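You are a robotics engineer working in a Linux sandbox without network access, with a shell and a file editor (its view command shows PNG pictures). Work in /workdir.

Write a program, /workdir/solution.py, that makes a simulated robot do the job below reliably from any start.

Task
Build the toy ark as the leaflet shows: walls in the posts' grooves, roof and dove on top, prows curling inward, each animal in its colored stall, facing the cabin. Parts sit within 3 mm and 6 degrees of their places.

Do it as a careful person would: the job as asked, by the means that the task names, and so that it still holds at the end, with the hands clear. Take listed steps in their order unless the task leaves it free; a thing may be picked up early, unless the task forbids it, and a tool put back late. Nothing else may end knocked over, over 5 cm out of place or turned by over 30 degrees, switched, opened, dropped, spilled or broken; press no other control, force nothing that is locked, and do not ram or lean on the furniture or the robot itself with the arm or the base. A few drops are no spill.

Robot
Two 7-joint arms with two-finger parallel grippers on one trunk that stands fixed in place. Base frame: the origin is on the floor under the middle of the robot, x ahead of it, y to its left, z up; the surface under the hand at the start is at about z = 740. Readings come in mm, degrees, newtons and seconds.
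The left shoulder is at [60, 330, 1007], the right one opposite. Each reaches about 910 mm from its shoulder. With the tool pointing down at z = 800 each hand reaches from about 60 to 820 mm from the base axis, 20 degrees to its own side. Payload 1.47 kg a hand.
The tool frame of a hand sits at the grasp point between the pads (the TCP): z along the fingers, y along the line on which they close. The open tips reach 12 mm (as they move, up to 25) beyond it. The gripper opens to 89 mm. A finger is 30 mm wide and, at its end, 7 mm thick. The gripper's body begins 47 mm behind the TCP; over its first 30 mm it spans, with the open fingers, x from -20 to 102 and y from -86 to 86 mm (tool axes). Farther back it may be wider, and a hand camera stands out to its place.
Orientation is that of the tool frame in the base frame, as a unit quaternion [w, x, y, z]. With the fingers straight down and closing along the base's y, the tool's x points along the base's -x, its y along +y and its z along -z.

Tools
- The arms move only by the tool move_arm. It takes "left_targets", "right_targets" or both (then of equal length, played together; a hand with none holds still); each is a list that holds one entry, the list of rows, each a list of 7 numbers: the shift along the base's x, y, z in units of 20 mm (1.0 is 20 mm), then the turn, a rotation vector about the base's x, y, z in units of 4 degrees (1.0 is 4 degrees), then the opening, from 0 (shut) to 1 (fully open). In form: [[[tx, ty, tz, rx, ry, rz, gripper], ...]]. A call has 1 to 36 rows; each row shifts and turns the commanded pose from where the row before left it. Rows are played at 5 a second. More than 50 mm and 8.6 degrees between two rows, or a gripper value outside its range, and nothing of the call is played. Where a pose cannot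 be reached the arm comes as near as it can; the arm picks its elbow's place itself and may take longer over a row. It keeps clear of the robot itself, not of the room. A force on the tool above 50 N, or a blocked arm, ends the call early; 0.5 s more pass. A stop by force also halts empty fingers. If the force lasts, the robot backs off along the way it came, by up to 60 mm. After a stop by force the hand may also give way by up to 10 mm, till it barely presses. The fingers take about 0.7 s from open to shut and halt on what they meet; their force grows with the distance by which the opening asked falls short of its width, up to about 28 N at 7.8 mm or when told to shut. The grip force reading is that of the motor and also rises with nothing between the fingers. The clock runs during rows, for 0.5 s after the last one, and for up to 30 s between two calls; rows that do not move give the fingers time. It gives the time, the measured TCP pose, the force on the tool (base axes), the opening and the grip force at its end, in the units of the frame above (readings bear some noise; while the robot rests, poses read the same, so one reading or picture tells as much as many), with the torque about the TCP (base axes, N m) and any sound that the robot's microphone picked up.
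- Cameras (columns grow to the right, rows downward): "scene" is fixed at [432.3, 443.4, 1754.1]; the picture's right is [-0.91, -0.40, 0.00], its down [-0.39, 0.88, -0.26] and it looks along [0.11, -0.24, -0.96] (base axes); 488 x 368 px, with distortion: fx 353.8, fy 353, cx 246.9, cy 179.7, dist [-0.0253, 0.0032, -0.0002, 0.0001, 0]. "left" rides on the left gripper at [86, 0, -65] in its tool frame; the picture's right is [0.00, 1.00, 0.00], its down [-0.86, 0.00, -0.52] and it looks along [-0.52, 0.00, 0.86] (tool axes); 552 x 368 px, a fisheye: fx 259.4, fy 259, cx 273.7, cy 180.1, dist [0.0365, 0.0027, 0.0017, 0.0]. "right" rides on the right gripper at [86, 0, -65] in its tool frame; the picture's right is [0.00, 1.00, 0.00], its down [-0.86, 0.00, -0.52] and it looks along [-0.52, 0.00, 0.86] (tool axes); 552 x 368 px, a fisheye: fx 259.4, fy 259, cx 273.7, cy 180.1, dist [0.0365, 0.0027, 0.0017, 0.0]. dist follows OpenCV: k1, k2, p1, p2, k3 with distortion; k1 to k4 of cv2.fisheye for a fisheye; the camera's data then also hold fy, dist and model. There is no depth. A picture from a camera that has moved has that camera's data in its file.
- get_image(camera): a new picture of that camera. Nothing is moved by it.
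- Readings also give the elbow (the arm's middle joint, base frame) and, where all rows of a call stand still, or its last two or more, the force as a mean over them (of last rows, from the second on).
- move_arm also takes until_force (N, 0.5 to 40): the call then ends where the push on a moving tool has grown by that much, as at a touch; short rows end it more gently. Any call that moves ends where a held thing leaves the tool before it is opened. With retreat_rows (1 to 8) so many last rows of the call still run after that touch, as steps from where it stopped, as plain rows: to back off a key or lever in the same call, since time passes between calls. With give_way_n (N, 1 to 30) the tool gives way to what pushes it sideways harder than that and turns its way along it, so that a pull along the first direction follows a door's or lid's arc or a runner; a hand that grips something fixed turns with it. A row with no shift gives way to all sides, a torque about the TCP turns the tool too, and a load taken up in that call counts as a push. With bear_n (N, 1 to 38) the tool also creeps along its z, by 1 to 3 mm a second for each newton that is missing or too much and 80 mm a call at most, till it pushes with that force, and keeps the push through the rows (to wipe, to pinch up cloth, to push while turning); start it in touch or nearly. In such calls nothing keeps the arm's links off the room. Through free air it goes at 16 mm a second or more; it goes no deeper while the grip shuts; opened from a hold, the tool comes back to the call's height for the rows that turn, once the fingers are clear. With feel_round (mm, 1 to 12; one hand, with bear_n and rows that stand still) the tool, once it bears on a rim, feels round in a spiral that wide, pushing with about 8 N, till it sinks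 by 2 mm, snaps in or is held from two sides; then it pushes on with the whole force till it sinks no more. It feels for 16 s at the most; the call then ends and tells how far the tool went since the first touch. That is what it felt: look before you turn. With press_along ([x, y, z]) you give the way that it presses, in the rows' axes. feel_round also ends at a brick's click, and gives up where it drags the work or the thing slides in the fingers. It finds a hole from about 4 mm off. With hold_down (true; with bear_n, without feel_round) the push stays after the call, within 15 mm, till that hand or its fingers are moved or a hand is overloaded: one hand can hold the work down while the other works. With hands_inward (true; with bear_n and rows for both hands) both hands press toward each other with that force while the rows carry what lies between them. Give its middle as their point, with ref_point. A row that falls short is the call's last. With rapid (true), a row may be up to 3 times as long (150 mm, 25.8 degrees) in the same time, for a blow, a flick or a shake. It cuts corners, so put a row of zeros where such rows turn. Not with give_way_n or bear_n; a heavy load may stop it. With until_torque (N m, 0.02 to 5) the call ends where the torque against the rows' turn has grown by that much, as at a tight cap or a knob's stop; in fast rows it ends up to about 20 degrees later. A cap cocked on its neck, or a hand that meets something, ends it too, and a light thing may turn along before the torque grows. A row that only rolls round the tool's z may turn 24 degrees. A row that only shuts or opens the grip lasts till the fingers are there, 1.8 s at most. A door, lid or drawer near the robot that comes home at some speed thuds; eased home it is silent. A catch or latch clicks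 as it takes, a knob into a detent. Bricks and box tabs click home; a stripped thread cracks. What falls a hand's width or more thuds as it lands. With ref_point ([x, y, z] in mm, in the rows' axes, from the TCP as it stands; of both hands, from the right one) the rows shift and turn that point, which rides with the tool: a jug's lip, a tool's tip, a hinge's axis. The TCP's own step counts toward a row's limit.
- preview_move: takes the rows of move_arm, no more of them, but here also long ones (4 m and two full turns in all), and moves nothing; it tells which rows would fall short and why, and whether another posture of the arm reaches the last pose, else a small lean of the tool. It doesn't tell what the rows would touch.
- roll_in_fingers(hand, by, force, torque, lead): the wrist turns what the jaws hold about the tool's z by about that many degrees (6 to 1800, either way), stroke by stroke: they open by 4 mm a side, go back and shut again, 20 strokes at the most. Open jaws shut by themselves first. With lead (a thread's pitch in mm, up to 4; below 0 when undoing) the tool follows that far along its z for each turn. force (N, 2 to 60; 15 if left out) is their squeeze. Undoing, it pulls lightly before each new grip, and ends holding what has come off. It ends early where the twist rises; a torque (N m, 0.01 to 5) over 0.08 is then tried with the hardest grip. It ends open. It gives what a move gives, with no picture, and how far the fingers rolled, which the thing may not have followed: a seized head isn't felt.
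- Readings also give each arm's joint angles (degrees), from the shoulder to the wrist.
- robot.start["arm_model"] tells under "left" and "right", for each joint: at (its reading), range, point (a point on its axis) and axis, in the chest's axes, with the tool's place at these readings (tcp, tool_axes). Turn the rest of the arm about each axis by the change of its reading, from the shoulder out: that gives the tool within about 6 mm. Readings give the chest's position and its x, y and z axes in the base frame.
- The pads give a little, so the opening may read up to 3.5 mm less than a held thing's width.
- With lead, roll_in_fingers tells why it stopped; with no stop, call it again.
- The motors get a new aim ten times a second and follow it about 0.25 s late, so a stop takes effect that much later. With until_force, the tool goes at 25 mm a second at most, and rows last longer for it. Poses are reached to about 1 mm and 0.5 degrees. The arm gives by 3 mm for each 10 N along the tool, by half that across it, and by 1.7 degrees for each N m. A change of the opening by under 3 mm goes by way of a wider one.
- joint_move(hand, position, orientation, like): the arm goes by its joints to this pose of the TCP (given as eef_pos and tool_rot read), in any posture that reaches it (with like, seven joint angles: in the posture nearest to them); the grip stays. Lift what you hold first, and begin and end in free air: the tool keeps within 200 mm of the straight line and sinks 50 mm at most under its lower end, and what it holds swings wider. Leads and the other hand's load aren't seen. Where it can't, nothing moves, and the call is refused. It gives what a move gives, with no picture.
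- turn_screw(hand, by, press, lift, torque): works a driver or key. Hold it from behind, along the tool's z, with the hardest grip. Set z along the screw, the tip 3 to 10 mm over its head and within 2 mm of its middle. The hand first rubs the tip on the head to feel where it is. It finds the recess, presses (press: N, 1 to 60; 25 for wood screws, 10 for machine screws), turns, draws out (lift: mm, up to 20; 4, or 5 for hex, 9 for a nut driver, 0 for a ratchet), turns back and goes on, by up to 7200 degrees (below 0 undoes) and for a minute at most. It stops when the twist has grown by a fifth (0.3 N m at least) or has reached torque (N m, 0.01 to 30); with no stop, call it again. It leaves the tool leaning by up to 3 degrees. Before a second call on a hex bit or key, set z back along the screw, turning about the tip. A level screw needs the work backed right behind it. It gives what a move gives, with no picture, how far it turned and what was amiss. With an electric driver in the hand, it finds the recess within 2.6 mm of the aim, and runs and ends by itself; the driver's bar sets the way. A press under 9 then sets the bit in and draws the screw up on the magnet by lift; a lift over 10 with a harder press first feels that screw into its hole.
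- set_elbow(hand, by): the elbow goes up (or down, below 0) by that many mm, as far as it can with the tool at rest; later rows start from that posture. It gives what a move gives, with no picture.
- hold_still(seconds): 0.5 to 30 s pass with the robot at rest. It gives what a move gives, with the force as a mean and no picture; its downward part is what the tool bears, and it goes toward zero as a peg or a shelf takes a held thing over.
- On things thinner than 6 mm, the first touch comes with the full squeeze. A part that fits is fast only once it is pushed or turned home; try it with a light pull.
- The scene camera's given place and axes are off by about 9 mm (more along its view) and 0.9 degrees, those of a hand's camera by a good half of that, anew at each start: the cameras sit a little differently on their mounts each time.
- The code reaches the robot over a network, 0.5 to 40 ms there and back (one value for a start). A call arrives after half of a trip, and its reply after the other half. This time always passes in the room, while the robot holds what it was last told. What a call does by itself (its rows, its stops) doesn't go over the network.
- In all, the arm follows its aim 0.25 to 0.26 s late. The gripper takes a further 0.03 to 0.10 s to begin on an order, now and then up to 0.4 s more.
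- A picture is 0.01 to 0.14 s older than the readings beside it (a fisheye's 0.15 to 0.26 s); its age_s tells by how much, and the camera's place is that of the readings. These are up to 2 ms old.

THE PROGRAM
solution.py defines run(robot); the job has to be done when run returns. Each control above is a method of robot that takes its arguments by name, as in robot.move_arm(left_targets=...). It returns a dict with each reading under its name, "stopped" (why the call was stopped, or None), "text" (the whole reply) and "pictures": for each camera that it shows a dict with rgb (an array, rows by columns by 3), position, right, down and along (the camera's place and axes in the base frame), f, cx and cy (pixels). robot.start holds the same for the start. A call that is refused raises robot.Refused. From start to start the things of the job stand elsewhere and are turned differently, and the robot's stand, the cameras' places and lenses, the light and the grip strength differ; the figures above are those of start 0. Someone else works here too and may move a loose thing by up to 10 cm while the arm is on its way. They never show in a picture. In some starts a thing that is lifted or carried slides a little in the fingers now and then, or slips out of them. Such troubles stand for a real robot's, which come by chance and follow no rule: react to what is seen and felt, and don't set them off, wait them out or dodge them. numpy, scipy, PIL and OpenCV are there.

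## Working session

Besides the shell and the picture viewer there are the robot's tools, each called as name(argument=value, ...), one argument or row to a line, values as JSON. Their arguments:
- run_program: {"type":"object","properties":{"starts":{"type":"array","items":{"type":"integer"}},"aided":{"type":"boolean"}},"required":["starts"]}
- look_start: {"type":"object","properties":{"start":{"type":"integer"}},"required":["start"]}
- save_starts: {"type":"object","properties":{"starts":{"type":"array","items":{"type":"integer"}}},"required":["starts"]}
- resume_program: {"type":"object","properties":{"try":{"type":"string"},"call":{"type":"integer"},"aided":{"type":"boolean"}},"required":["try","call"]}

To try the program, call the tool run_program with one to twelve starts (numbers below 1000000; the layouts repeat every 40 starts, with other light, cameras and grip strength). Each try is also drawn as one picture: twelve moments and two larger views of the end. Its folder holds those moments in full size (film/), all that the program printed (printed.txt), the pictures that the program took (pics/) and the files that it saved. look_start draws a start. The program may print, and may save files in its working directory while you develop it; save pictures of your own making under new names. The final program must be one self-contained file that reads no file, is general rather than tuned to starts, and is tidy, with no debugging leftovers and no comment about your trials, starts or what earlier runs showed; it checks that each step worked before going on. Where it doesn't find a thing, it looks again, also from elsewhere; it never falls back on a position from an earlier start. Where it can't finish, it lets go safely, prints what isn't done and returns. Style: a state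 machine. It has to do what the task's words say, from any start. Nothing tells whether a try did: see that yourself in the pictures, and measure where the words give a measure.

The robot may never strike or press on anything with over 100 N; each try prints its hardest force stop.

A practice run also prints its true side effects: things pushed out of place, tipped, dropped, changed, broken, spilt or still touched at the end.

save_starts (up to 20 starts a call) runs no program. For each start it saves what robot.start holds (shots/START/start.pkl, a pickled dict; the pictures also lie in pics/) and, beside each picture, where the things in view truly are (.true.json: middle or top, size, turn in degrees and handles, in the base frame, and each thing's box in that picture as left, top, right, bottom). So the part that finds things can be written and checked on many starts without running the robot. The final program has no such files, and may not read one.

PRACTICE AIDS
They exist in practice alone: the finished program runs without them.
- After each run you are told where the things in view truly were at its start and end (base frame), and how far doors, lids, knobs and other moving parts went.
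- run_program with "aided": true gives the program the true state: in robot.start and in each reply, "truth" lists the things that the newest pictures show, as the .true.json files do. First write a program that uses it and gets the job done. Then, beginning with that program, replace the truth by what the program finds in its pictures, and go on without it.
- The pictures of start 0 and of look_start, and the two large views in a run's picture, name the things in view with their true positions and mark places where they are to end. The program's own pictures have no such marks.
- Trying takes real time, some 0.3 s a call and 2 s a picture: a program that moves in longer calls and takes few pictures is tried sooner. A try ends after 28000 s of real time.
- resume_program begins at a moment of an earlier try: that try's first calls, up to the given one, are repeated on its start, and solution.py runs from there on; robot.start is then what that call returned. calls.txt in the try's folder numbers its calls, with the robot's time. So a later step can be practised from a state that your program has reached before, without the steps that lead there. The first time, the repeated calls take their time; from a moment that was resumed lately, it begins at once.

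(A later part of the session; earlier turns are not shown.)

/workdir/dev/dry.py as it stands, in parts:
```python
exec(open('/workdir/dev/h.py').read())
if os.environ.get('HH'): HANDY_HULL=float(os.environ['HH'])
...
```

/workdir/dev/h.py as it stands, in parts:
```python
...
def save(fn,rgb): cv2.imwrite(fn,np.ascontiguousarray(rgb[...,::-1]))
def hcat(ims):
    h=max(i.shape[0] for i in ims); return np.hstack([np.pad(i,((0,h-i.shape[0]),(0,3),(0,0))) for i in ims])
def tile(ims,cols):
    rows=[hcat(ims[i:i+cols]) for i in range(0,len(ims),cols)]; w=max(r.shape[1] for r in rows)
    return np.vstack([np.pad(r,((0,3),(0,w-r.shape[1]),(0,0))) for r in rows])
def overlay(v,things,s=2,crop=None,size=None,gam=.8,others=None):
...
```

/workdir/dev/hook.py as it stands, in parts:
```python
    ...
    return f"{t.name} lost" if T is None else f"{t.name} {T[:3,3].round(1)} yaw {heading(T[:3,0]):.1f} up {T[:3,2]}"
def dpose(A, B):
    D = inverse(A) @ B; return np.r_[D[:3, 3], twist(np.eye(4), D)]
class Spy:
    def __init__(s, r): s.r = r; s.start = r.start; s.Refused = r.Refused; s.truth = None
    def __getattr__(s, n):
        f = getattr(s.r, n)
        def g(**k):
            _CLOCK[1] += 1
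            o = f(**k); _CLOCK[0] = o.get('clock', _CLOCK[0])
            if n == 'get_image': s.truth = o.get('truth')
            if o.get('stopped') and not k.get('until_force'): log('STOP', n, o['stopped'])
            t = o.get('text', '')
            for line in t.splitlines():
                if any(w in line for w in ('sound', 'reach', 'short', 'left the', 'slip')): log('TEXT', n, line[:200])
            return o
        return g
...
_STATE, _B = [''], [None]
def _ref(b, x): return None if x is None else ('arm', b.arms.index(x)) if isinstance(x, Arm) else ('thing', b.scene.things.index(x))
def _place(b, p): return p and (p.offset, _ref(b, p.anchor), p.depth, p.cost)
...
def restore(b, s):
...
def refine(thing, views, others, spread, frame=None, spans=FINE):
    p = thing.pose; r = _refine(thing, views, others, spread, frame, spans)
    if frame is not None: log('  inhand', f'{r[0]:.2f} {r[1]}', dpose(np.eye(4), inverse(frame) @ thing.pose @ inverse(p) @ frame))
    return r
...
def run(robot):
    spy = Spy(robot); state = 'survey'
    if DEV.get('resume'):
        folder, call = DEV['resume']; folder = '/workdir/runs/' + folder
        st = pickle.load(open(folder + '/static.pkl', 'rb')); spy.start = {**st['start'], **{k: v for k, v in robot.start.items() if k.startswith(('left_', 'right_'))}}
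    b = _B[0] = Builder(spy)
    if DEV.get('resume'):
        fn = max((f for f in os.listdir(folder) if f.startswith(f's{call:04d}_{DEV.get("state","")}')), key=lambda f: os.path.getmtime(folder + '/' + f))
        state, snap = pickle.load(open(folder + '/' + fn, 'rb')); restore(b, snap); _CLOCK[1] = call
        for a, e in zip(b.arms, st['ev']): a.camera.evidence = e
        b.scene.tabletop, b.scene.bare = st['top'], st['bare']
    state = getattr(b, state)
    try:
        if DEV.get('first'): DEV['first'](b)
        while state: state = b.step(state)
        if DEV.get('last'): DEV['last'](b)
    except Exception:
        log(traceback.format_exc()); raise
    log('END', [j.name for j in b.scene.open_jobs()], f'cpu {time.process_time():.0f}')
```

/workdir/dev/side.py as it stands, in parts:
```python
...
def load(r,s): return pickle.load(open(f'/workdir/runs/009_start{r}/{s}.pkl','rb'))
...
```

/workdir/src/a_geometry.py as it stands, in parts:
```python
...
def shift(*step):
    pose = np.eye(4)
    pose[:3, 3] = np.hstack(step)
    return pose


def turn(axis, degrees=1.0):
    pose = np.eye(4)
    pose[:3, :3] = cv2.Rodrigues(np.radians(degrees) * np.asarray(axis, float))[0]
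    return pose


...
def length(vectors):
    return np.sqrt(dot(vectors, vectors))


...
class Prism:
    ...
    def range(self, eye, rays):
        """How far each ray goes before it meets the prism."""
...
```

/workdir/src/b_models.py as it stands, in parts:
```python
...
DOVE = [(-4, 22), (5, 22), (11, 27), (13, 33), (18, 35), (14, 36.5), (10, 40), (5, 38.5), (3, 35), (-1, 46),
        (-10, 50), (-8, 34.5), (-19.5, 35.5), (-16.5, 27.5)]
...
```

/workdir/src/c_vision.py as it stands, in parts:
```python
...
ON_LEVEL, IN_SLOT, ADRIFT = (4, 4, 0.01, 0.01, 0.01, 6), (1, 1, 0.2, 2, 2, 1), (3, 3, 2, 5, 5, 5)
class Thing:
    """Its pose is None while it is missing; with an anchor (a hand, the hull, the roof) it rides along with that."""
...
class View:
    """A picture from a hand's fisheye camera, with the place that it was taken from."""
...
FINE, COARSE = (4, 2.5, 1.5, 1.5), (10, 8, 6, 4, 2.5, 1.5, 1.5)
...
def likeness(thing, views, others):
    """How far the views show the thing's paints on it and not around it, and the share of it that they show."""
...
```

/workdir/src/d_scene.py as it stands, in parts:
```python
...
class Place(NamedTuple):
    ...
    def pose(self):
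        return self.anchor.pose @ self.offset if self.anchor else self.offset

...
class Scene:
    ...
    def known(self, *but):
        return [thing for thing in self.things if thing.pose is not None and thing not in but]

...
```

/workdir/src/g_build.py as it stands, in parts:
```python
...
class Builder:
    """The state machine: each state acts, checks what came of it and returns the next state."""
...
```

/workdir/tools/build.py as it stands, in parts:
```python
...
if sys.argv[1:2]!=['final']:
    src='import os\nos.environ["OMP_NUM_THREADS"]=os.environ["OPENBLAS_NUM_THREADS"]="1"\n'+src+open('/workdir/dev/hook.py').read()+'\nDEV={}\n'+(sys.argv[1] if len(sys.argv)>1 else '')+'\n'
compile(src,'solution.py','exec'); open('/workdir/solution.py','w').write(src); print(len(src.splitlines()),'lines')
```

```bash
cd /workdir; cut -c1-150 runs/019_start35/log.txt | sed -n '1p;26,200p'
```

```text
[0 0] state survey
[78 106]     dove [ 507.1 -282.7  739.8] yaw 74.5 up [0. 0. 1.] 1.48
[78 106] [array([-4.69, -2.03, -0.73, -0.1 ,  0.28,  0.68]), array([-4.04, -6.  , -3.3 , -0.23,  0.28,  0.01])]
[94 150] ===== right lion [ 791.4 -180.8  739.8] yaw -113.0 up [-0. -0.  1.] cost 2.6 lean 24 24 -> [ 505. -185.  740.] STOP tool [ 6. -0. 46.]
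[100 160]   confirm approach lion True 1.57 [ 0.98  0.01 -0.   -0.    0.    0.78]
[104 168]   picked w 13.9 dev [ 1.17  0.   -0.03  0.   -0.13  0.  ]
[109 176]   inhand 0.58 96 [-0.87  0.01 -0.37 -0.03  1.41  0.01]
[113 182]       glide True [-0.46 -0.09 -0.09 -0.11  0.14  0.02] [-0.4 -0.4 -0.5]
[113 182]   seated at [-0.46 -0.09 -0.09 -0.11  0.14  0.02] F [-0.4 -0.4 -0.5]
[117 187]   confirm release lion True 1.70 [-0.66 -0.45 -0.    0.   -0.   -0.08]
[117 187] ===== right lion [779.6 -70.6 739.8] yaw -139.5 up [0. 0. 1.] cost 2.8 lean 12 12 -> [ 590. -295.  740.] STOP tool [16. -0. 52.]
[123 200]   confirm approach lion True 1.42 [-1.06 -0.13  0.   -0.   -0.   -0.19]
[127 208]   picked w 13.9 dev [ 0.14 -0.   -0.5   0.   -0.07 -0.  ]
[132 218]   inhand 0.75 95 [-2.3   0.01 -0.61 -0.05  3.25  0.02]
[136 223]       glide True [-0.17  0.6   1.46  0.5   0.2  -0.2 ] [0.1 1.  0.4]
[137 224]       glide True [-0.37  0.5   1.46  0.5   0.2  -0.2 ] [ 0.4 -0.3 -0.1]
[138 227]       rub 0.6 [ 0.03  0.61  1.32  0.61  0.08 -0.21] [-1.5  0.6  4.8]
[139 228]       glide True [ 0.03  0.5   1.46  0.5   0.2  -0.2 ] [-0.1 -0.2  0.3]
[140 231]       rub 0.6 [-0.07  0.41  1.32  0.61  0.08 -0.21] [-1.   0.1  5.1]
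[141 232]       glide True [-0.17  0.2   1.46  0.5   0.2  -0.2 ] [-0.7 -0.1  0.5]
[142 234]       rub 0.6 [ 0.23  0.31  1.29  0.61 -0.03 -0.21] [-0.1  0.6  5.7]
[143 235]       glide True [ 0.13  0.2   1.46  0.5   0.2  -0.2 ] [ 0.3 -0.7  0. ]
[144 238]       rub 0.6 [ 0.03  0.1   1.32  0.5   0.08 -0.2 ] [-1.  -0.2  5. ]
[144 238]   seated at [ 0.03  0.1   1.32  0.5   0.08 -0.2 ] F [-1.  -0.2  5. ]
[148 244]   confirm release lion True 1.62 [ 0.14 -0.41 -0.    0.    0.   -0.16]
[148 244] ===== right post [471.4 246.5 739.8] yaw 25.6 up [-0. -0.  1.] cost 1.6 lean 12 12 -> [ 699. -101.  780.]  tool [-0. -2. 76.]
[154 256]   confirm approach post True 1.69 [-0.06 -0.41 -0.   -0.   -0.    0.04]
[158 265]   picked w 19.9 dev [ 2.01  0.    0.06  0.   -0.08  0.  ]
[163 271]   confirm align hull True 1.85 [ 0.3   0.44  0.   -0.   -0.   -0.08]
[163 271]   inhand 0.54 116 [-0.32  0.02  1.12 -0.03  5.07 -0.01]
[167 277]       glide True [-0.12 -0.07 -1.95 -0.09  0.25  0.13] [0.  0.7 0.9]
[168 280]       rub 1.0 [-0.1   0.29 -1.95  0.25  0.16 -0.34] [-0.2  2.8  1.5]
[169 282]       rub 1.6 [ 0.26 -0.21 -1.95  0.02  0.05 -0.34] [-0.8  2.3  2.8]
[170 285]       rub 2.2 [ 0.25  0.45 -1.95  0.37  0.05 -0.34] [1.2 1.4 0.7]
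[174 288]       glide True [-0.09 -0.88 -1.65 -0.09 -0.21  0.1 ] [ 0.6 -0.7  0.3]
[175 291]       rub 1.0 [-0.3  -0.83 -1.75 -0.2   0.02  0.12] [-0.3  0.1  1.5]
[176 293]       rub 1.6 [-0.3  -0.83 -1.75 -0.2   0.02  0.12] [ 0.4 -0.2  0.5]
[177 296]       rub 2.2 [-0.3  -0.78 -1.75 -0.09  0.02  0.12] [ 1.2 -0.3  2.8]
[181 300]       glide True [-0.02  0.83 -2.05 -0.09  0.02  0.12] [ 0.6 -0.3  0.2]
[182 302]       rub 1.0 [ 0.38  0.64 -2.05 -0.09  0.02  0.12] [-1.3 -0.2  2.6]
[183 305]       rub 1.6 [ 0.38  0.64 -2.05 -0.09  0.02  0.12] [0.1 0.3 0. ]
[184 307]       rub 2.2 [ 0.38  0.84 -2.05  0.14  0.02  0.12] [1.1 0.8 3.6]
[188 310]   confirm align hull True 1.85 [ 0.13 -0.41  0.   -0.   -0.   -0.13]
[188 310]   inhand 0.49 116 [-0.28  0.01  0.37 -0.01 -0.05 -0.01]
[192 315]       glide True [-0.22  0.27 -2.05  0.14  0.02  0.25] [ 1.1 -0.2  1.3]
[193 318]       rub 1.0 [ 0.16  1.48 -2.25  0.14  0.02  0.25] [ 0.8 -0.1  1.7]
[194 320]       rub 1.6 [-0.37  0.41 -2.05  0.03 -0.1   0.24] [0.  0.6 1. ]
[195 323]       rub 2.2 [ 0.02  1.12 -2.05  0.03 -0.1   0.24] [-0.5 -0.1  2.9]
[199 327]       glide True [-0.02  0.92 -2.05  0.02  0.15 -0.09] [-0.2  1.7 -0.6]
[200 329]       rub 1.0 [-0.08  1.48 -2.15  0.36  0.27 -0.08] [1.7 1.2 3.8]
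[201 332]       rub 1.6 [ 0.03  1.07 -2.15 -0.09  0.27 -0.08] [-1.   1.5  2. ]
[202 334]       rub 2.2 [ 0.43  2.19 -2.15  0.37  0.04  0.02] [1.3 1.4 1.9]
[206 338]       glide True [-0.64  0.6  -1.65 -0.2  -0.2   0.01] [-0.4  0.6  0.1]
[207 340]       rub 1.0 [-0.4   0.6  -1.85 -0.2  -0.08 -0.1 ] [ 0.4 -1.5  2.3]
[208 343]       rub 1.6 [-0.34 -0.05 -1.85 -0.32 -0.19 -0.11] [-1.1 -1.7  3.5]
[209 345]       rub 2.2 [-0.5   0.25 -1.75 -0.09 -0.07 -0.22] [ 0.5 -2.   1.7]
[213 348]   confirm align hull True 1.85 [-0.17 -0.01  0.   -0.    0.   -0.1 ]
[213 348]   inhand 0.52 107 [ 0.5   0.05 -0.26 -0.06 -0.38  0.01]
[217 354]       glide True [ 0.21  0.02 -1.95 -0.2  -0.08 -0.  ] [0.3 1.6 1.2]
[218 356]       rub 1.0 [ 0.26  0.33 -2.05  0.02  0.04  0.  ] [0.6 0.3 2.1]
[219 359]       rub 1.6 [ 0.16  0.17 -1.95 -0.09  0.04  0.  ] [ 0.8 -0.1  0.5]
[220 361]       rub 2.2 [ 0.04  0.98 -2.05  0.14  0.04  0.  ] [1.4 0.1 1.9]
[224 365]       glide True [-0.25  0.62 -1.95  0.02  0.04  0.  ] [ 0.1 -0.1  1.3]
[225 368]       rub 1.0 [-0.34  0.21 -1.95  0.02  0.04  0.  ] [0.2 1.2 2.4]
[226 370]       rub 1.6 [-0.23 -0.08 -1.85  0.02  0.04  0.  ] [-0.1 -0.5  0.4]
[227 373]       rub 2.2 [-0.19  0.68 -1.95  0.37 -0.07 -0.  ] [ 1.8 -0.6  3. ]
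[231 377]       glide True [ 0.17 -0.33 -1.75 -0.09  0.04  0.  ] [ 0.4 -0.5  0.6]
[232 379]       rub 1.0 [ 0.07 -0.28 -1.75  0.02  0.04  0.  ] [0.6 0.5 2.6]
[233 382]       rub 1.6 [ 0.08 -0.78 -2.05  0.02  0.04  0.  ] [1.4 0.2 1.8]
[234 384]       rub 2.2 [ 0.14 -0.88 -1.95  0.03 -0.07 -0.  ] [ 1.7 -0.3  1.1]
[238 387]   confirm align hull True 1.84 [-0.02 -0.36  0.   -0.   -0.    0.14]
[238 387]   inhand 0.52 111 [-0.89  0.05  0.93 -0.07  0.14  0.  ]
[242 393]       glide True [ 0.09  1.05 -2.15  0.02  0.01  0.32] [ 0.6 -0.5 -0.5]
[243 395]       rub 1.0 [-0.29  0.24 -2.05  0.02  0.01  0.32] [-0.3 -0.1  2.5]
[244 398]       rub 1.6 [-0.29  0.14 -1.95  0.02  0.01  0.32] [ 0.3 -0.3  1.1]
[245 400]       rub 2.2 [-0.4   0.54 -1.95  0.25  0.01  0.32] [1.8 0.  1.4]
[249 404]       glide True [-0.08  0.58 -1.85 -0.09 -0.3  -0.27] [ 0.6 -0.9  0. ]
[250 407]       rub 1.0 [ 0.02  0.33 -2.25 -0.2  -0.08 -0.14] [0.1 0.3 2.2]
[251 409]       rub 1.6 [ 0.02  0.43 -2.25 -0.2  -0.08 -0.14] [0.  0.5 2.5]
[252 412]       rub 2.2 [ 0.17  0.64 -2.25 -0.2  -0.19 -0.15] [-0.4 -0.2  0.7]
[256 416]       glide True [-0.23  0.45 -1.85  0.25  0.04 -0.14] [-0.3  0.9  0.5]
[257 418]       rub 1.0 [-0.18  0.13 -1.95 -0.21  0.15 -0.13] [-0.3  0.4  1.6]
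[258 421]       rub 1.6 [-0.18 -0.07 -1.85 -0.21  0.15 -0.13] [0.6 0.4 0.9]
[259 423]       rub 2.2 [-0.19  0.54 -1.95  0.02  0.15 -0.13] [ 1.3 -1.3  2.5]
[261 425] state replan
[266 434]   inhand 0.55 110 [ 0.86  0.06  0.01 -0.07 -0.92  0.  ]
[270 440]       glide True [ 0.51  0.31 -0.55 -0.37 -0.21  0.32] [-0.3 -0.2  0.5]
[270 440]   seated at [ 0.51  0.31 -0.55 -0.37 -0.21  0.32] F [-0.3 -0.2  0.5]
[274 445]   confirm release post True 1.25 [ 0.76 -1.61  0.    0.    0.   -0.99]
[274 445] ===== right post [455.8 243.4 739.8] yaw -1.0 up [ 0. -0.  1.] cost 1.6 lean 12 12 -> [ 699. -101.  780.]  tool [-0. -2. 76.]
[280 456]   confirm approach post True 1.72 [-0.19 -4.38 -0.   -0.   -0.    1.18]
[284 464]   picked w 20.1 dev [ 0.95  0.   -0.37  0.    0.01  0.  ]
[289 470]   confirm align hull True 1.85 [ 0.29 -0.08  0.   -0.   -0.   -0.12]
[289 470]   inhand 0.86 116 [-1.57  0.    0.93  0.04  1.46 -0.  ]
[293 475]       glide False [-0.09  0.14 -3.9  -0.07  0.13 -0.02] [-0.1 -0.3 -0.3]
[294 477]       glide True [ -0.14   0.14 -13.9   -0.07   0.01  -0.03] [0.2 0.  0.2]
[294 477]   seated at [-0.14  0.14  0.1  -0.07  0.01 -0.03] F [0.2 0.  0.2]
[298 482]   confirm release post True 1.89 [-0.42  0.86 -0.01  0.26  0.16  0.03]
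[298 482] ===== left post [491.8 335.8 739.8] yaw -85.9 up [ 0. -0.  1.] cost 1.6 lean 12 12 -> [701.   8. 780.]  tool [-2. -0. 76.]
[305 494]   confirm approach post True 1.69 [ -0.38   0.12  -0.    -0.     0.   -90.64]
[305 494] ===== left post [543.8 259.  739.8] yaw 80.7 up [-0. -0.  1.] cost 1.6 lean 12 12 -> [701.   8. 780.]  tool [-2. -0. 76.]
[311 504]   confirm approach post True 1.82 [ 0.49  0.08 -0.    0.   -0.   -0.05]
[315 512]   picked w 19.8 dev [-1.12  0.    0.28  0.    0.09  0.  ]
[320 520]   confirm align hull True 1.81 [-0.17  0.32 -0.   -0.    0.    0.08]
[320 520]   inhand 0.73 157 [-1.4   0.03  0.28 -0.12  0.21  0.03]
[324 525]       glide False [-0.01 -0.2  -5.4  -0.03 -0.02  0.35] [-0.1 -0.6  0.4]
[325 526]       glide False [  0.75  -0.09 -14.2   -0.03  -0.15   0.35] [-0.5 -0.4  1.8]
[325 526]   seated at [ 0.75 -0.09 -0.2  -0.03 -0.15  0.35] F [-0.5 -0.4  1.8]
[329 531]   confirm release post True 1.58 [-0.45 -0.13 -0.03 -0.01  0.48 -0.05]
[329 531] ===== left post [544.  303.1 739.8] yaw -12.4 up [0. 0. 1.] cost 1.2 lean 0 0 -> [629.  10. 780.]  tool [-0.  1. 73.]
[335 540]   confirm approach post True 1.80 [ 0.16 -0.16 -0.    0.    0.   89.38]
[335 540] ===== left post [544.1 302.9 739.8] yaw 77.0 up [0. 0. 1.] cost 1.2 lean 0 0 -> [629.  10. 780.]  tool [-0.  1. 73.]
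[341 554]   confirm approach post True 1.59 [ -0.06  -0.78  -0.    -0.    -0.   -91.02]
[341 554] ===== left post [544.9 302.7 739.8] yaw -14.0 up [0. 0. 1.] cost 1.2 lean 0 0 -> [629.  10. 780.]  tool [-0.  1. 73.]
[347 567]   confirm approach post True 1.78 [-0.47  0.1  -0.   -0.   -0.   91.14]
[347 567] ===== left post [544.5 302.9 739.8] yaw 77.1 up [0. 0. 1.] cost 1.2 lean 0 0 -> [629.  10. 780.]  tool [-0.  1. 73.]
[353 581]   confirm approach post True 1.68 [  0.03  -0.11  -0.    -0.    -0.   -89.91]
[353 581] ===== left post [544.6 302.9 739.8] yaw -12.8 up [-0.  0.  1.] cost 1.2 lean 0 0 -> [629.  10. 780.]  tool [-0.  1. 73.]
[359 590]   confirm approach post True 1.76 [-0.31  0.02 -0.   -0.   -0.    0.7 ]
[363 599]   picked w 20.0 dev [ 0.14  0.   -0.63 -0.   -0.04 -0.  ]
[368 609]   confirm align hull True 1.82 [ 0.38 -0.22  0.    0.    0.   -0.1 ]
[368 609]   inhand 0.75 109 [-1.01 -0.03  0.38  0.02  1.45 -0.02]
[372 614]       glide True [-0.05 -0.54 -0.49 -0.42  0.11  0.  ] [-0.5 -0.4 -0.6]
[373 617]       rub 1.0 [ 0.25 -0.34 -4.4   0.04  0.12  0.12] [-2.  -0.6  0. ]
[374 618]       glide True [  0.76  -1.07 -13.9   -0.31   0.11   0.12] [-0.5 -0.4 -0.3]
[374 618]   seated at [ 0.76 -1.07  0.1  -0.31  0.11  0.12] F [-0.5 -0.4 -0.3]
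[378 623]   confirm release post True 1.85 [ 0.19  0.34 -0.02  0.74  0.27 -0.04]
[378 623] ===== left post [491.9 336.2 739.8] yaw -176.6 up [ 0. -0.  1.] cost 1.6 lean 12 12 -> [ 626. -100.  780.]  tool [ 1. -0. 76.]
[384 633]   confirm approach post True 1.87 [ 0.28  0.51 -0.   -0.   -0.   90.16]
[384 633] ===== left post [491.7 335.7 739.8] yaw -86.4 up [ 0. -0.  1.] cost 1.6 lean 12 12 -> [ 626. -100.  780.]  tool [ 1. -0. 76.]
[390 642]   confirm approach post True 1.59 [-0.42 -1.22 -0.    0.    0.    9.31]
[394 651]   picked w 19.9 dev [ 0.68  0.    0.71  0.   -0.17 -0.  ]
[399 658]   confirm align hull True 1.76 [-0.46  0.23  0.    0.    0.   -0.11]
[399 658]   inhand 0.71 114 [-0.    0.03  0.85  0.01  2.49  0.01]
[403 663]       glide True [ 0.45  0.62 -0.09  0.17  0.23 -0.26] [0.  0.1 1. ]
[404 666]       rub 1.0 [ 0.26  0.32 -0.09  0.17  0.23 -0.26] [-0.2 -0.3  3.1]
[405 668]       rub 1.6 [ 0.7   0.42 -0.09  0.17  0.11 -0.26] [-0.2  0.1  1.8]
[406 671]       rub 2.2 [-0.08 -0.34 -7.09  0.06  0.34 -0.25] [ 0.8  0.8 -1.1]
[407 672]       glide True [  0.02  -0.34 -13.88   0.06   0.34  -0.25] [1.2 1.5 0. ]
[407 672]   seated at [ 0.02 -0.34  0.12  0.06  0.34 -0.25] F [1.2 1.5 0. ]
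[411 678]   confirm release post True 1.92 [ 1.38 -0.22 -0.04  0.18 -0.43  0.01]
[411 678] ===== left window wall [675.  322.6 745.9] yaw 0.1 up [ 0.   -0.01  1.  ] cost 3.8 lean 24 24 -> [700. -47. 794.]  tool [-21.  -0.  72.]
[417 688]   confirm approach window wall True 1.58 [-0.01 -0.34 -0.   -0.14  0.05 -0.11]
[421 695]   picked w 5.9 dev [-0.64 -0.   -0.97  0.    0.11 -0.  ]
[426 702]   confirm align hull True 1.86 [-0.09 -0.61 -0.    0.    0.   -0.55]
[426 702]   inhand 0.70 44 [ 0.46 -0.01  0.49  0.   -1.95 -0.01]
[430 707]       glide False [ 1.28  0.48 -4.27 -0.15 -0.31 -0.1 ] [ 0.2 -1.5  0.5]
[431 712]       glide True [  0.51  -0.25 -71.47  -0.15  -0.31  -0.1 ] [-0.2 -0.5  0.4]
[431 712]   seated at [ 0.51 -0.25  0.53 -0.15 -0.31 -0.1 ] F [-0.2 -0.5  0.4]
[435 717]   confirm release window wall True 1.51 [ 0.02 -0.34 -0.   -0.19  0.02 -0.09]
[435 717] ===== left door wall [674.9 246.2 745.8] yaw 0.1 up [ 0. -0.  1.] cost 1.4 lean 0 0 -> [627. -45. 794.]  tool [-15.  -0.  58.]
[440 726]   confirm approach door wall True 1.50 [0.13 1.24 0.   0.86 0.24 0.19]
[444 734]   picked w 6.0 dev [-0.4   0.    0.17  0.    0.1   0.  ]
[449 746]   confirm align hull True 1.82 [-0.08 -0.27 -0.    0.   -0.   -0.03]
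[449 746]   inhand 0.70 70 [-0.3  -0.02 -0.2   0.07 -0.05 -0.06]
[453 751]       glide False [ 0.01 -0.01 -4.24 -0.01  0.05 -0.16] [ 0.   0.  -0.4]
[454 756]       glide True [  0.55  -0.41 -71.56   0.07   0.14  -0.16] [ 0.1  0.1 -0.1]
[454 756]   seated at [ 0.55 -0.41  0.44  0.07  0.14 -0.16] F [ 0.1  0.1 -0.1]
[458 761]   confirm release door wall True 1.71 [ 0.15 -0.08  0.    0.4   0.08  0.03]
[458 761] ===== left end wall [675.  284.4 745.8] yaw 0.5 up [ 0. -0.  1.] cost 3.9 lean 24 24 -> [ 661. -101.  794.]  tool [-6. -0. 72.]
[464 771]   confirm approach end wall True 1.58 [ 0.07 -0.07 -0.01 -0.17  0.18 -0.34]
[468 779]   picked w 6.1 dev [-0.26  0.    1.08 -0.   -0.02  0.  ]
[473 785]   confirm align hull True 1.88 [-0.29  0.31 -0.   -0.   -0.   -0.  ]
[473 785]   inhand 0.48 23 [-1.31  0.   -0.08  0.    1.12 -0.  ]
[477 790]       glide False [-0.55 -0.24 -4.38  0.2   0.19 -0.12] [-0.1  0.9 -0.7]
[478 795]       glide True [ -0.06   0.17 -71.98   0.2    0.19  -0.12] [ 0.8 -0.5  0.2]
[478 795]   seated at [-0.06  0.18  0.02  0.2   0.19 -0.12] F [ 0.8 -0.5  0.2]
[482 800]   confirm release end wall True 1.86 [-0.11 -0.07  0.   -0.43 -0.28  0.02]
[482 800] ===== left end wall [675.  208.  745.7] yaw 0.2 up [-0. -0.  1.] cost 1.6 lean 0 0 -> [665.  10. 794.]  tool [-0. -0. 58.]
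[488 812]   confirm approach end wall True 1.63 [ 0.06 -0.03  0.   -0.14  0.2   0.17]
[492 820]   picked w 6.1 dev [ 0.48  0.    0.17  0.   -0.07  0.  ]
[497 826]   confirm align hull True 1.84 [ 0.27 -0.44 -0.   -0.    0.    0.11]
[497 826]   inhand 0.58 60 [ 0.85  0.01 -0.5  -0.01 -1.07  0.05]
[501 830]       glide False [ 0.9  -0.05 -5.44 -0.12  0.18 -0.11] [-0.3 -0.8  0.3]
[502 835]       glide False [  0.22  -0.68 -72.24  -0.12   0.18  -0.11] [0.8 0.2 1.8]
[502 835]   seated at [ 0.22 -0.67 -0.24 -0.12  0.18 -0.11] F [0.8 0.2 1.8]
```

```bash
cd /workdir; cut -c1-150 runs/019_start26/log.txt | grep -v "^\[[0-9 ]*\]     [a-z]" | head -90
```

```text
[0 0] state survey
[78 108] survey cpu 27 missing []
[78 108] [array([  1.42,  -0.24, -12.49,   0.13,   0.46,   0.05]), array([ 1.87,  1.  , 14.16, -0.24, -0.16, -0.23])]
[94 154] ===== left post [478.3 391.2 739.9] yaw -5.2 up [ 0. -0.  1.] cost 1.2 lean 0 0 -> [653.  96. 780.]  tool [-0.  1. 73.]
[101 169]   confirm approach post True 1.86 [ 0.22 -0.47 -0.    0.    0.   -1.11]
[105 178]   picked w 20.0 dev [-0.01 -0.   -0.63  0.    0.31 -0.  ]
[110 187]   confirm align hull True 1.86 [-0.51  0.02  0.   -0.    0.    0.07]
[110 187]   inhand 0.84 106 [-1.81  0.05  0.97 -0.04  1.18  0.01]
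[114 194]       glide True [ 0.46 -0.55 -2.45  0.31 -0.4   0.  ] [ 0.2  0.9 -1. ]
[115 196]       rub 1.0 [ 0.49 -0.88 -7.75  0.19 -0.18  0.12] [-0.3  1.7  0.6]
[116 198]       glide True [  0.35  -0.54 -14.95   0.07  -0.18   0.12] [0.9 2.1 0.6]
[116 198]   seated at [ 0.35 -0.54 -0.95  0.07 -0.18  0.12] F [0.9 2.1 0.6]
[120 203]   confirm release post True 1.87 [ 0.17  0.37 -0.01  0.48  0.18  0.12]
[120 203] ===== left post [577.8 398.1 739.9] yaw -63.2 up [-0. -0.  1.] cost 1.3 lean 0 0 -> [643. -14. 780.]  tool [ 1. -0. 73.]
[126 217]   confirm approach post True 1.73 [ 0.41  0.18 -0.   -0.    0.    0.68]
[130 226]   picked w 20.3 dev [1.19 0.   0.67 0.   0.06 0.  ]
[135 233]   confirm align hull True 1.87 [ 0.63 -0.09  0.    0.   -0.   -0.13]
[135 233]   inhand 0.83 160 [-1.04 -0.01  0.44  0.03  0.07 -0.02]
[139 239]       glide False [ 0.15 -0.13 -4.59 -0.22 -0.07  0.03] [0.2 0.  0. ]
[140 240]       glide True [  0.35  -0.11 -13.79  -0.22  -0.07   0.03] [ 0.5 -0.4  0.6]
[140 240]   seated at [ 0.35 -0.11  0.21 -0.22 -0.07  0.03] F [ 0.5 -0.4  0.6]
[144 246]   confirm release post True 1.70 [-0.35 -0.61 -0.02 -0.37  0.68  0.25]
[144 246] ===== left post [568.1 444.3 739.9] yaw 5.1 up [-0.  0.  1.] cost 2.2 lean 12 12 -> [714. -21. 780.]  tool [-0. -5. 76.]
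[150 255]   confirm approach post True 1.74 [ 0.12 -0.69 -0.   -0.    0.    0.43]
[154 263]   picked w 20.2 dev [-0.67  0.    1.33  0.    0.03 -0.  ]
[159 270]   confirm align hull True 1.83 [-0.02  0.73  0.    0.   -0.    0.1 ]
[159 270]   inhand 0.85 116 [ 0.    0.03  0.18  0.01 -0.15  0.02]
[163 275]       glide True [ 0.9   0.79 -0.6  -0.07 -0.04  0.35] [ 0.1 -0.2  0.2]
[164 278]       rub 1.0 [ 0.44  0.33 -1.1  -0.08 -0.04  0.36] [-1.2  0.8  2.5]
[165 280]       rub 1.6 [ 0.65  0.76 -6.5  -0.09  0.07  0.37] [ 0.5  1.4 -0.5]
[166 282]       glide True [  0.5    0.75 -14.2   -0.07  -0.04   0.35] [-0.1  0.4  0.1]
[166 282]   seated at [ 0.5   0.75 -0.2  -0.07 -0.04  0.35] F [-0.1  0.4  0.1]
[170 287]   confirm release post True 1.92 [ 0.52  1.21 -0.01  0.17  0.16  0.18]
[170 287] ===== left post [464.2 281.8 739.9] yaw 65.4 up [ 0. -0.  1.] cost 1.6 lean 12 12 -> [724.  89. 780.]  tool [-2. -0. 76.]
[176 296]   confirm approach post True 1.92 [ 0.46  0.12 -0.    0.   -0.   -0.66]
[180 305]   picked w 20.0 dev [-0.71  0.    1.22  0.   -0.03  0.  ]
[185 312]   confirm align hull True 1.87 [-1.06 -1.07  0.    0.    0.    0.15]
[185 312]   inhand 0.74 152 [-2.3   0.04  1.14  0.03  0.75 -0.  ]
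[189 318]       glide True [-0.86 -0.34 -0.52  0.22  0.15 -0.  ] [ 0.8 -0.3  0.1]
[190 320]       rub 1.0 [-0.86  0.1  -0.51  0.11  0.03 -0.02] [1.3 0.2 3. ]
[191 323]       rub 1.6 [-1.39  0.45 -0.51  0.11  0.03 -0.02] [ 0.5 -0.4  1.5]
[192 325]       rub 2.2 [-0.85  0.   -0.51  0.11  0.03 -0.02] [ 0.7 -1.8  2.5]
[196 329]       glide True [ 0.96  0.54 -1.57 -0.09 -0.56 -0.04] [0.8 0.8 0.2]
[197 332]       rub 1.0 [ 0.23  0.87 -8.29 -0.13 -0.33  0.18] [1.1 1.1 0.3]
[198 333]       glide True [  0.18   0.9  -14.38  -0.01  -0.44   0.19] [ 0.4 -0.3  0. ]
[198 333]   seated at [ 0.18  0.91 -0.38 -0.01 -0.44  0.19] F [ 0.4 -0.3  0. ]
[202 338]   confirm release post True 1.61 [ 0.58  0.57 -0.01 -0.16 -0.79 -0.03]
[202 338] ===== left window wall [674.7 421.8 745.8] yaw 0.2 up [-0.    0.01  1.  ] cost 0.8 lean 0 0 -> [648.  40. 794.]  tool [-0. -0. 58.]
[208 350]   confirm approach window wall True 1.87 [ 0.12 -0.25 -0.01  0.19  0.33  0.1 ]
[212 358]   picked w 6.0 dev [ 0.08  0.    0.04 -0.    0.22 -0.  ]
[217 365]   confirm align hull True 1.89 [ 0.93  1.17 -0.    0.   -0.    0.33]
[217 365]   inhand 0.75 64 [-0.61  0.05 -0.44 -0.01 -0.54  0.11]
[221 370]       glide False [-0.1  -0.36 -4.56 -0.4   0.13  0.44] [ 0.3  0.2 -0.9]
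[222 374]       glide True [ -0.72  -1.26 -53.76  -0.24   0.14   0.28] [-0.4  0.1 -0.3]
[223 376]       rub 0.6 [ -0.83  -1.1  -72.06  -0.08   0.15   0.11] [-1.5  1.5  3.8]
[223 376]   seated at [-0.83 -1.1  -0.06 -0.08  0.15  0.11] F [-1.5  1.5  3.8]
[227 382]   confirm release window wall True 1.78 [ 0.06 -0.12 -0.01  0.61  0.2   0.14]
[227 382] ===== left door wall [674.8 346.1 746. ] yaw 0.2 up [0. 0. 1.] cost 3.7 lean 24 24 -> [719.  34. 794.]  tool [-21.  -0.  72.]
[233 394]   confirm approach door wall True 1.66 [ 0.14 -0.37  0.    0.05  0.26 -0.22]
[237 402]   picked w 5.9 dev [ 1.25  0.    2.4   0.   -0.02  0.  ]
[239 403] SETBACK in transport 
[239 403] state recover
[241 405] state replan
[242 405] SETBACK in transport 
[242 405] state recover
[244 407] state replan
[245 407] SETBACK in transport 
[245 407] state recover
[247 410] state replan
[248 410] SETBACK in transport 
[248 410] state recover
[250 412] state replan
[251 412] SETBACK in transport 
[251 412] state recover
[253 414] state replan
[254 414] SETBACK in transport 
[254 414] state recover
[256 416] state replan
[257 416] SETBACK in transport 
[257 416] state recover
[259 418] state replan
[260 418] SETBACK in transport 
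[260 418] state recover
[262 420] state replan
[263 420] SETBACK in transport 
[263 420] state recover
[265 422] state replan
[266 422] SETBACK in transport 
[266 422] state recover
[268 424] state replan
```

```bash
cd /workdir; cat > dev/r.py <<'EOF'
# offline access to a run's pickles
import os,sys
os.environ["OMP_NUM_THREADS"]=os.environ["OPENBLAS_NUM_THREADS"]="1"
exec(open('/workdir/dev/h.py').read())
_h=open('/workdir/dev/hook.py').read()
exec(_h[_h.index('def dpose'):_h.index('class Spy')]); exec(_h[_h.index('def _ref'):_h.index('_step = ')])
class _R:
    Refused=RuntimeError
class Run:
    def __init__(s,name):
        s.dir=glob.glob(f'/workdir/runs/{name}*')[0]; s.st=pickle.load(open(s.dir+'/static.pkl','rb')); r=_R(); r.start=s.st['start']
        s.b=Builder(r); s.S=s.b.scene
        for a,e in zip(s.b.arms,s.st['ev']): a.camera.evidence=e
        s.S.tabletop,s.S.bare=s.st['top'],s.st['bare']
        s.calls=sorted(int(f[-8:-4]) for f in glob.glob(s.dir+'/v*.pkl'))
    def raw(s,call): return pickle.load(open(f'{s.dir}/v{call:04d}.pkl','rb'))
    def view(s,call,load=True):
        d=s.raw(call)
        if load: restore(s.b,d['snap'])
        arm=s.b.arms[d['side']=='right']
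        v=View(dict(rgb=cv2.imdecode(d['rgb'],1),f=d['f'][0],fy=d['f'][1],cx=d['c'][0],cy=d['c'][1],dist=list(d['lens'][3::-1])),d['tool'],d['w'],arm.camera)
        v.state,v.truth,v.call,v.arm=d['state'],d['truth'],call,arm; return v
    def state(s,call,name=''):
        fn=max(glob.glob(f'{s.dir}/s{call:04d}_{name}*'),key=os.path.getmtime); n,snap=pickle.load(open(fn,'rb')); restore(s.b,snap); return n
    def each(s,state):
        for c in s.calls:
            if s.raw(c)['state']==state: yield s.view(c)
def true_of(v,thing):
    c=[t for t in map(truth_thing,v.truth or []) if t and t.name==thing.name]
    c=[t for t in c if length(t.middle-thing.middle)<25]
    return min(c,key=lambda t:length(t.middle-thing.middle)) if c else None
EOF
cat > /tmp/a.py <<'EOF'
exec(open('/workdir/dev/r.py').read())
ims=[]
for name in ('019_start35','019_start26'):
    R=Run(name)
    for v in R.each('approach'):
        t=R.b.move.thing
        if t.name!='post': continue
        T=true_of(v,t); others=R.S.known(t); out=[]
        for k in range(4):
            tr=Thing('post',shift(t.pose[:3,3]-T.pose[:3,3])@T.pose@turn(Z,90*k)); sh,n=refine(tr,[v],others,ON_LEVEL,spans=COARSE)
            out.append(f'{sh:.2f}/{n}/{likeness(tr,[v],others)[0]:.2f}')
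        print(v.call,out); ims.append(overlay(v,[],crop=T,size=230,gam=.6))
save('/workdir/view/a.png',tile(ims,5))
R=Run('019_start35'); save('/workdir/view/b.png',tile([overlay(v,[],2) for v in R.each('leaf')][::2],1))
EOF
python /tmp/a.py
```

```text
154 ['0.88/118/0.81', '0.80/118/0.84', '0.52/163/0.77', '0.60/163/0.89']
280 ['0.89/117/0.84', '0.79/117/0.83', '0.38/163/0.80', '0.40/163/0.81']
305 ['0.89/121/0.80', '0.60/163/0.78', '0.52/163/0.91', '0.83/121/0.86']
311 ['0.86/160/0.96', '0.81/117/0.96', '0.74/117/0.89', '0.81/160/0.92']
335 ['0.86/161/0.91', '0.83/161/0.96', '0.79/118/0.86', '0.81/118/0.85']
341 ['0.81/161/0.80', '0.82/118/0.76', '0.80/116/0.77', '0.80/161/0.72']
347 ['0.86/161/0.89', '0.82/161/0.97', '0.73/116/0.88', '0.78/116/0.82']
353 ['0.86/161/0.83', '0.87/116/0.82', '0.78/116/0.77', '0.79/161/0.79']
359 ['0.92/116/0.86', '0.83/116/0.86', '0.55/161/0.79', '0.60/161/0.89']
384 ['0.95/121/0.94', '0.85/121/0.89', '0.54/163/0.83', '0.63/163/0.96']
390 ['0.82/117/0.80', '0.53/160/0.80', '0.49/160/0.89', '0.76/117/0.85']
101 ['1.00/116/0.85', '0.93/116/0.88', '0.60/161/0.76', '0.63/161/0.88']
126 ['0.90/147/0.81', '0.87/101/0.75', '0.80/101/0.73', '0.88/147/0.67']
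150 ['0.89/118/0.85', '0.81/118/0.84', '0.55/163/0.69', '0.58/163/0.87']
176 ['0.98/161/0.94', '0.88/116/0.82', '0.78/116/0.86', '0.91/161/0.84']
```

View /workdir/view/a.png

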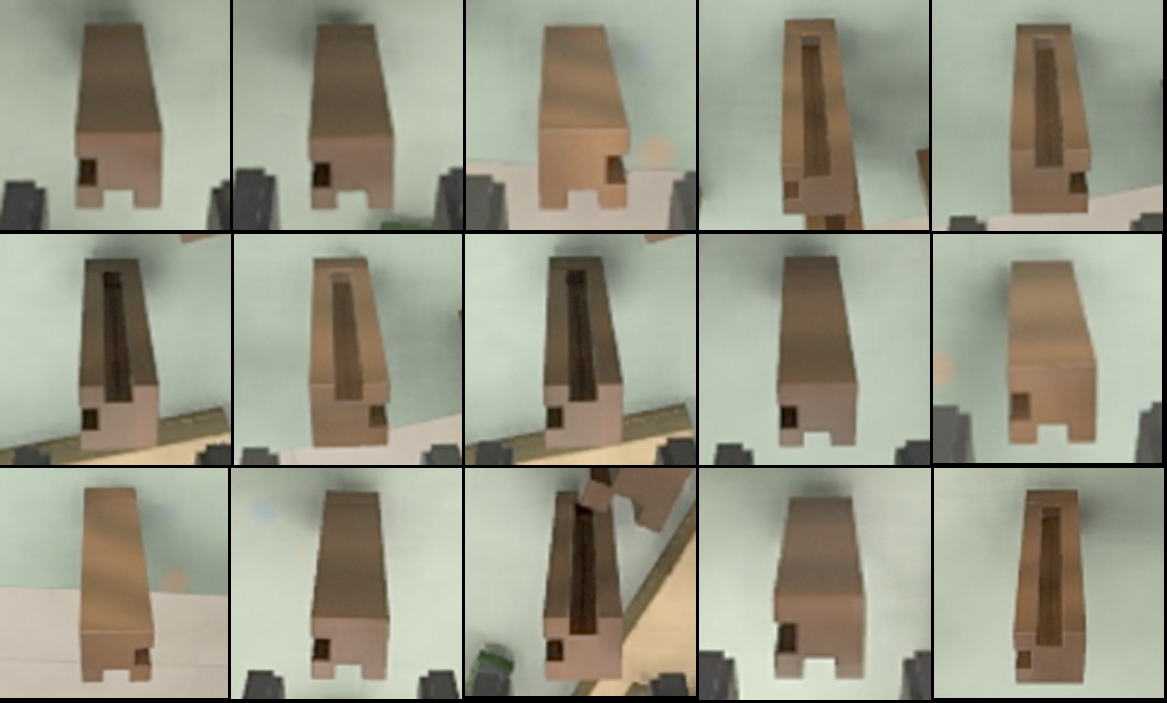

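View /workdir/view/b.png

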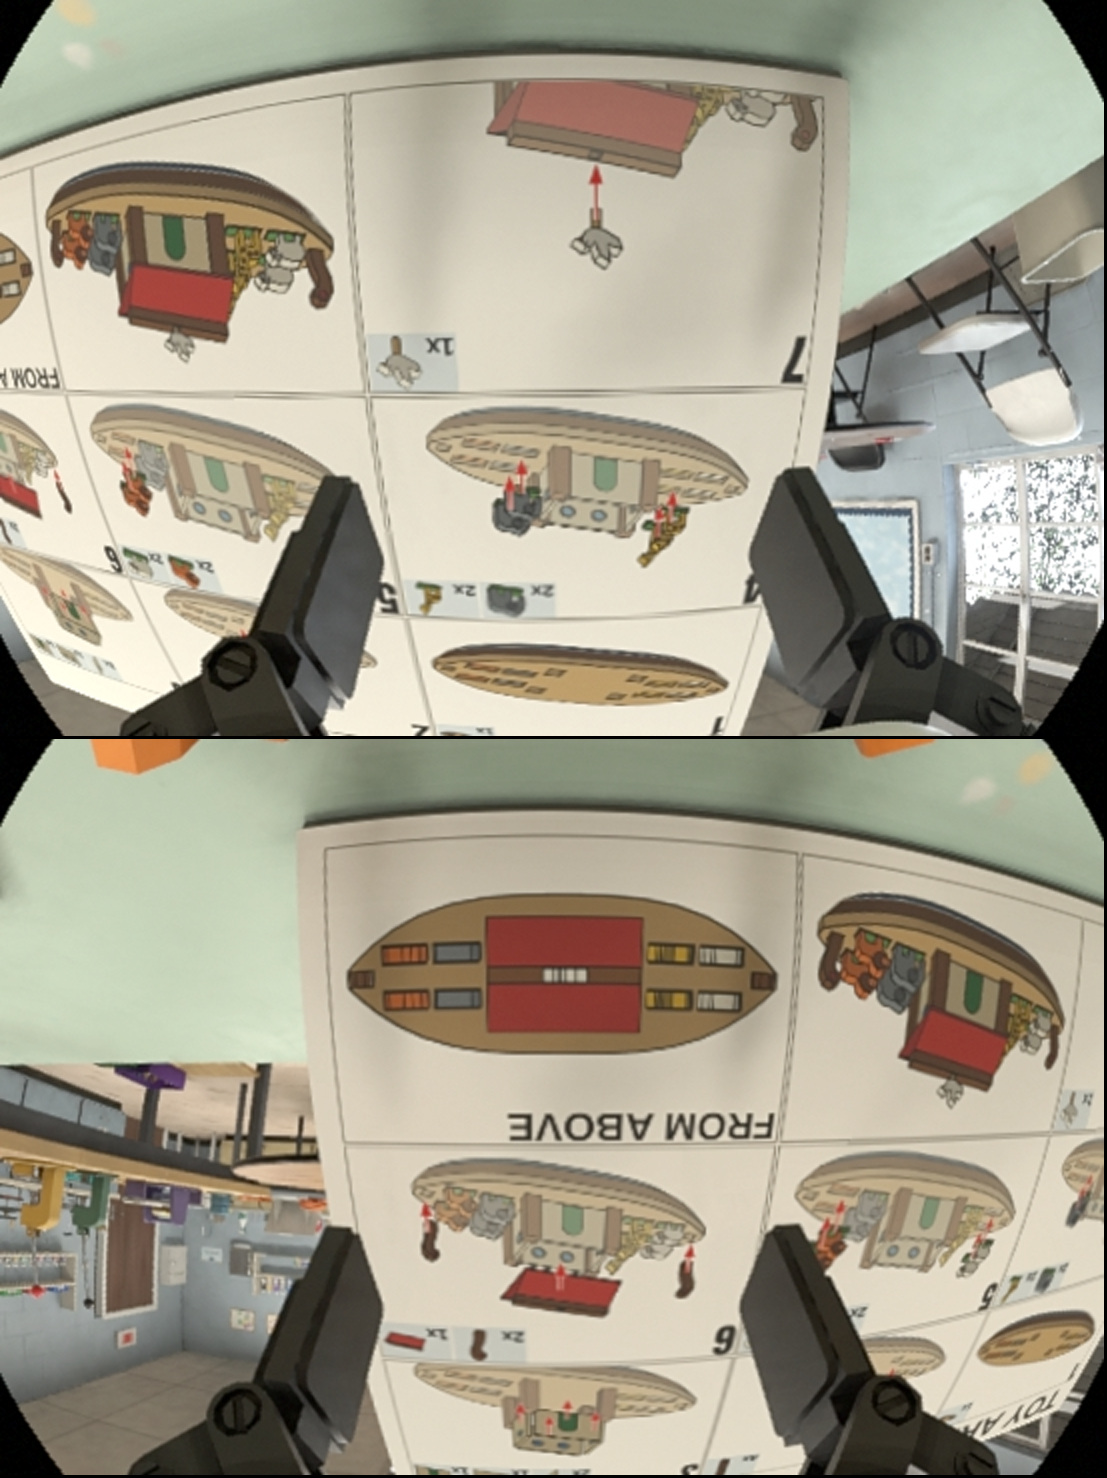

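```bash
cd /workdir; cat > /tmp/a.py <<'EOF'
exec(open('/workdir/dev/r.py').read())
ims=[]
for name in ('019_start35','019_start26'):
    R=Run(name); V=list(R.each('leaf'))
    if name=='019_start35':
        for k,(x,y,r) in ((0,(298,118,24)),(0,(200,180,18)),(0,(90,170,18)),(2,(283,118,18))):
            ims.append(cv2.resize(V[k].rgb[y-r:y+r,x-r:x+r][::-1,::-1],(280,280),interpolation=cv2.INTER_CUBIC))
        ims.append(cv2.resize(V[1].rgb[20:220,130:430][::-1,::-1],None,fx=3,fy=3,interpolation=cv2.INTER_CUBIC))
m=np.full((280,280,3),255,'u1'); cv2.fillPoly(m,[((np.array(DOVE)*[1,-1]+[28,52])*5).astype('i4')],(120,120,120))
save('/workdir/view/a.png',np.vstack([hcat(ims[:4])[:,:1130],np.pad(hcat([ims[4],m]),((0,0),(0,0),(0,0)))[:,:1130]]))
EOF
python /tmp/a.py
```

```text
(no output)
```

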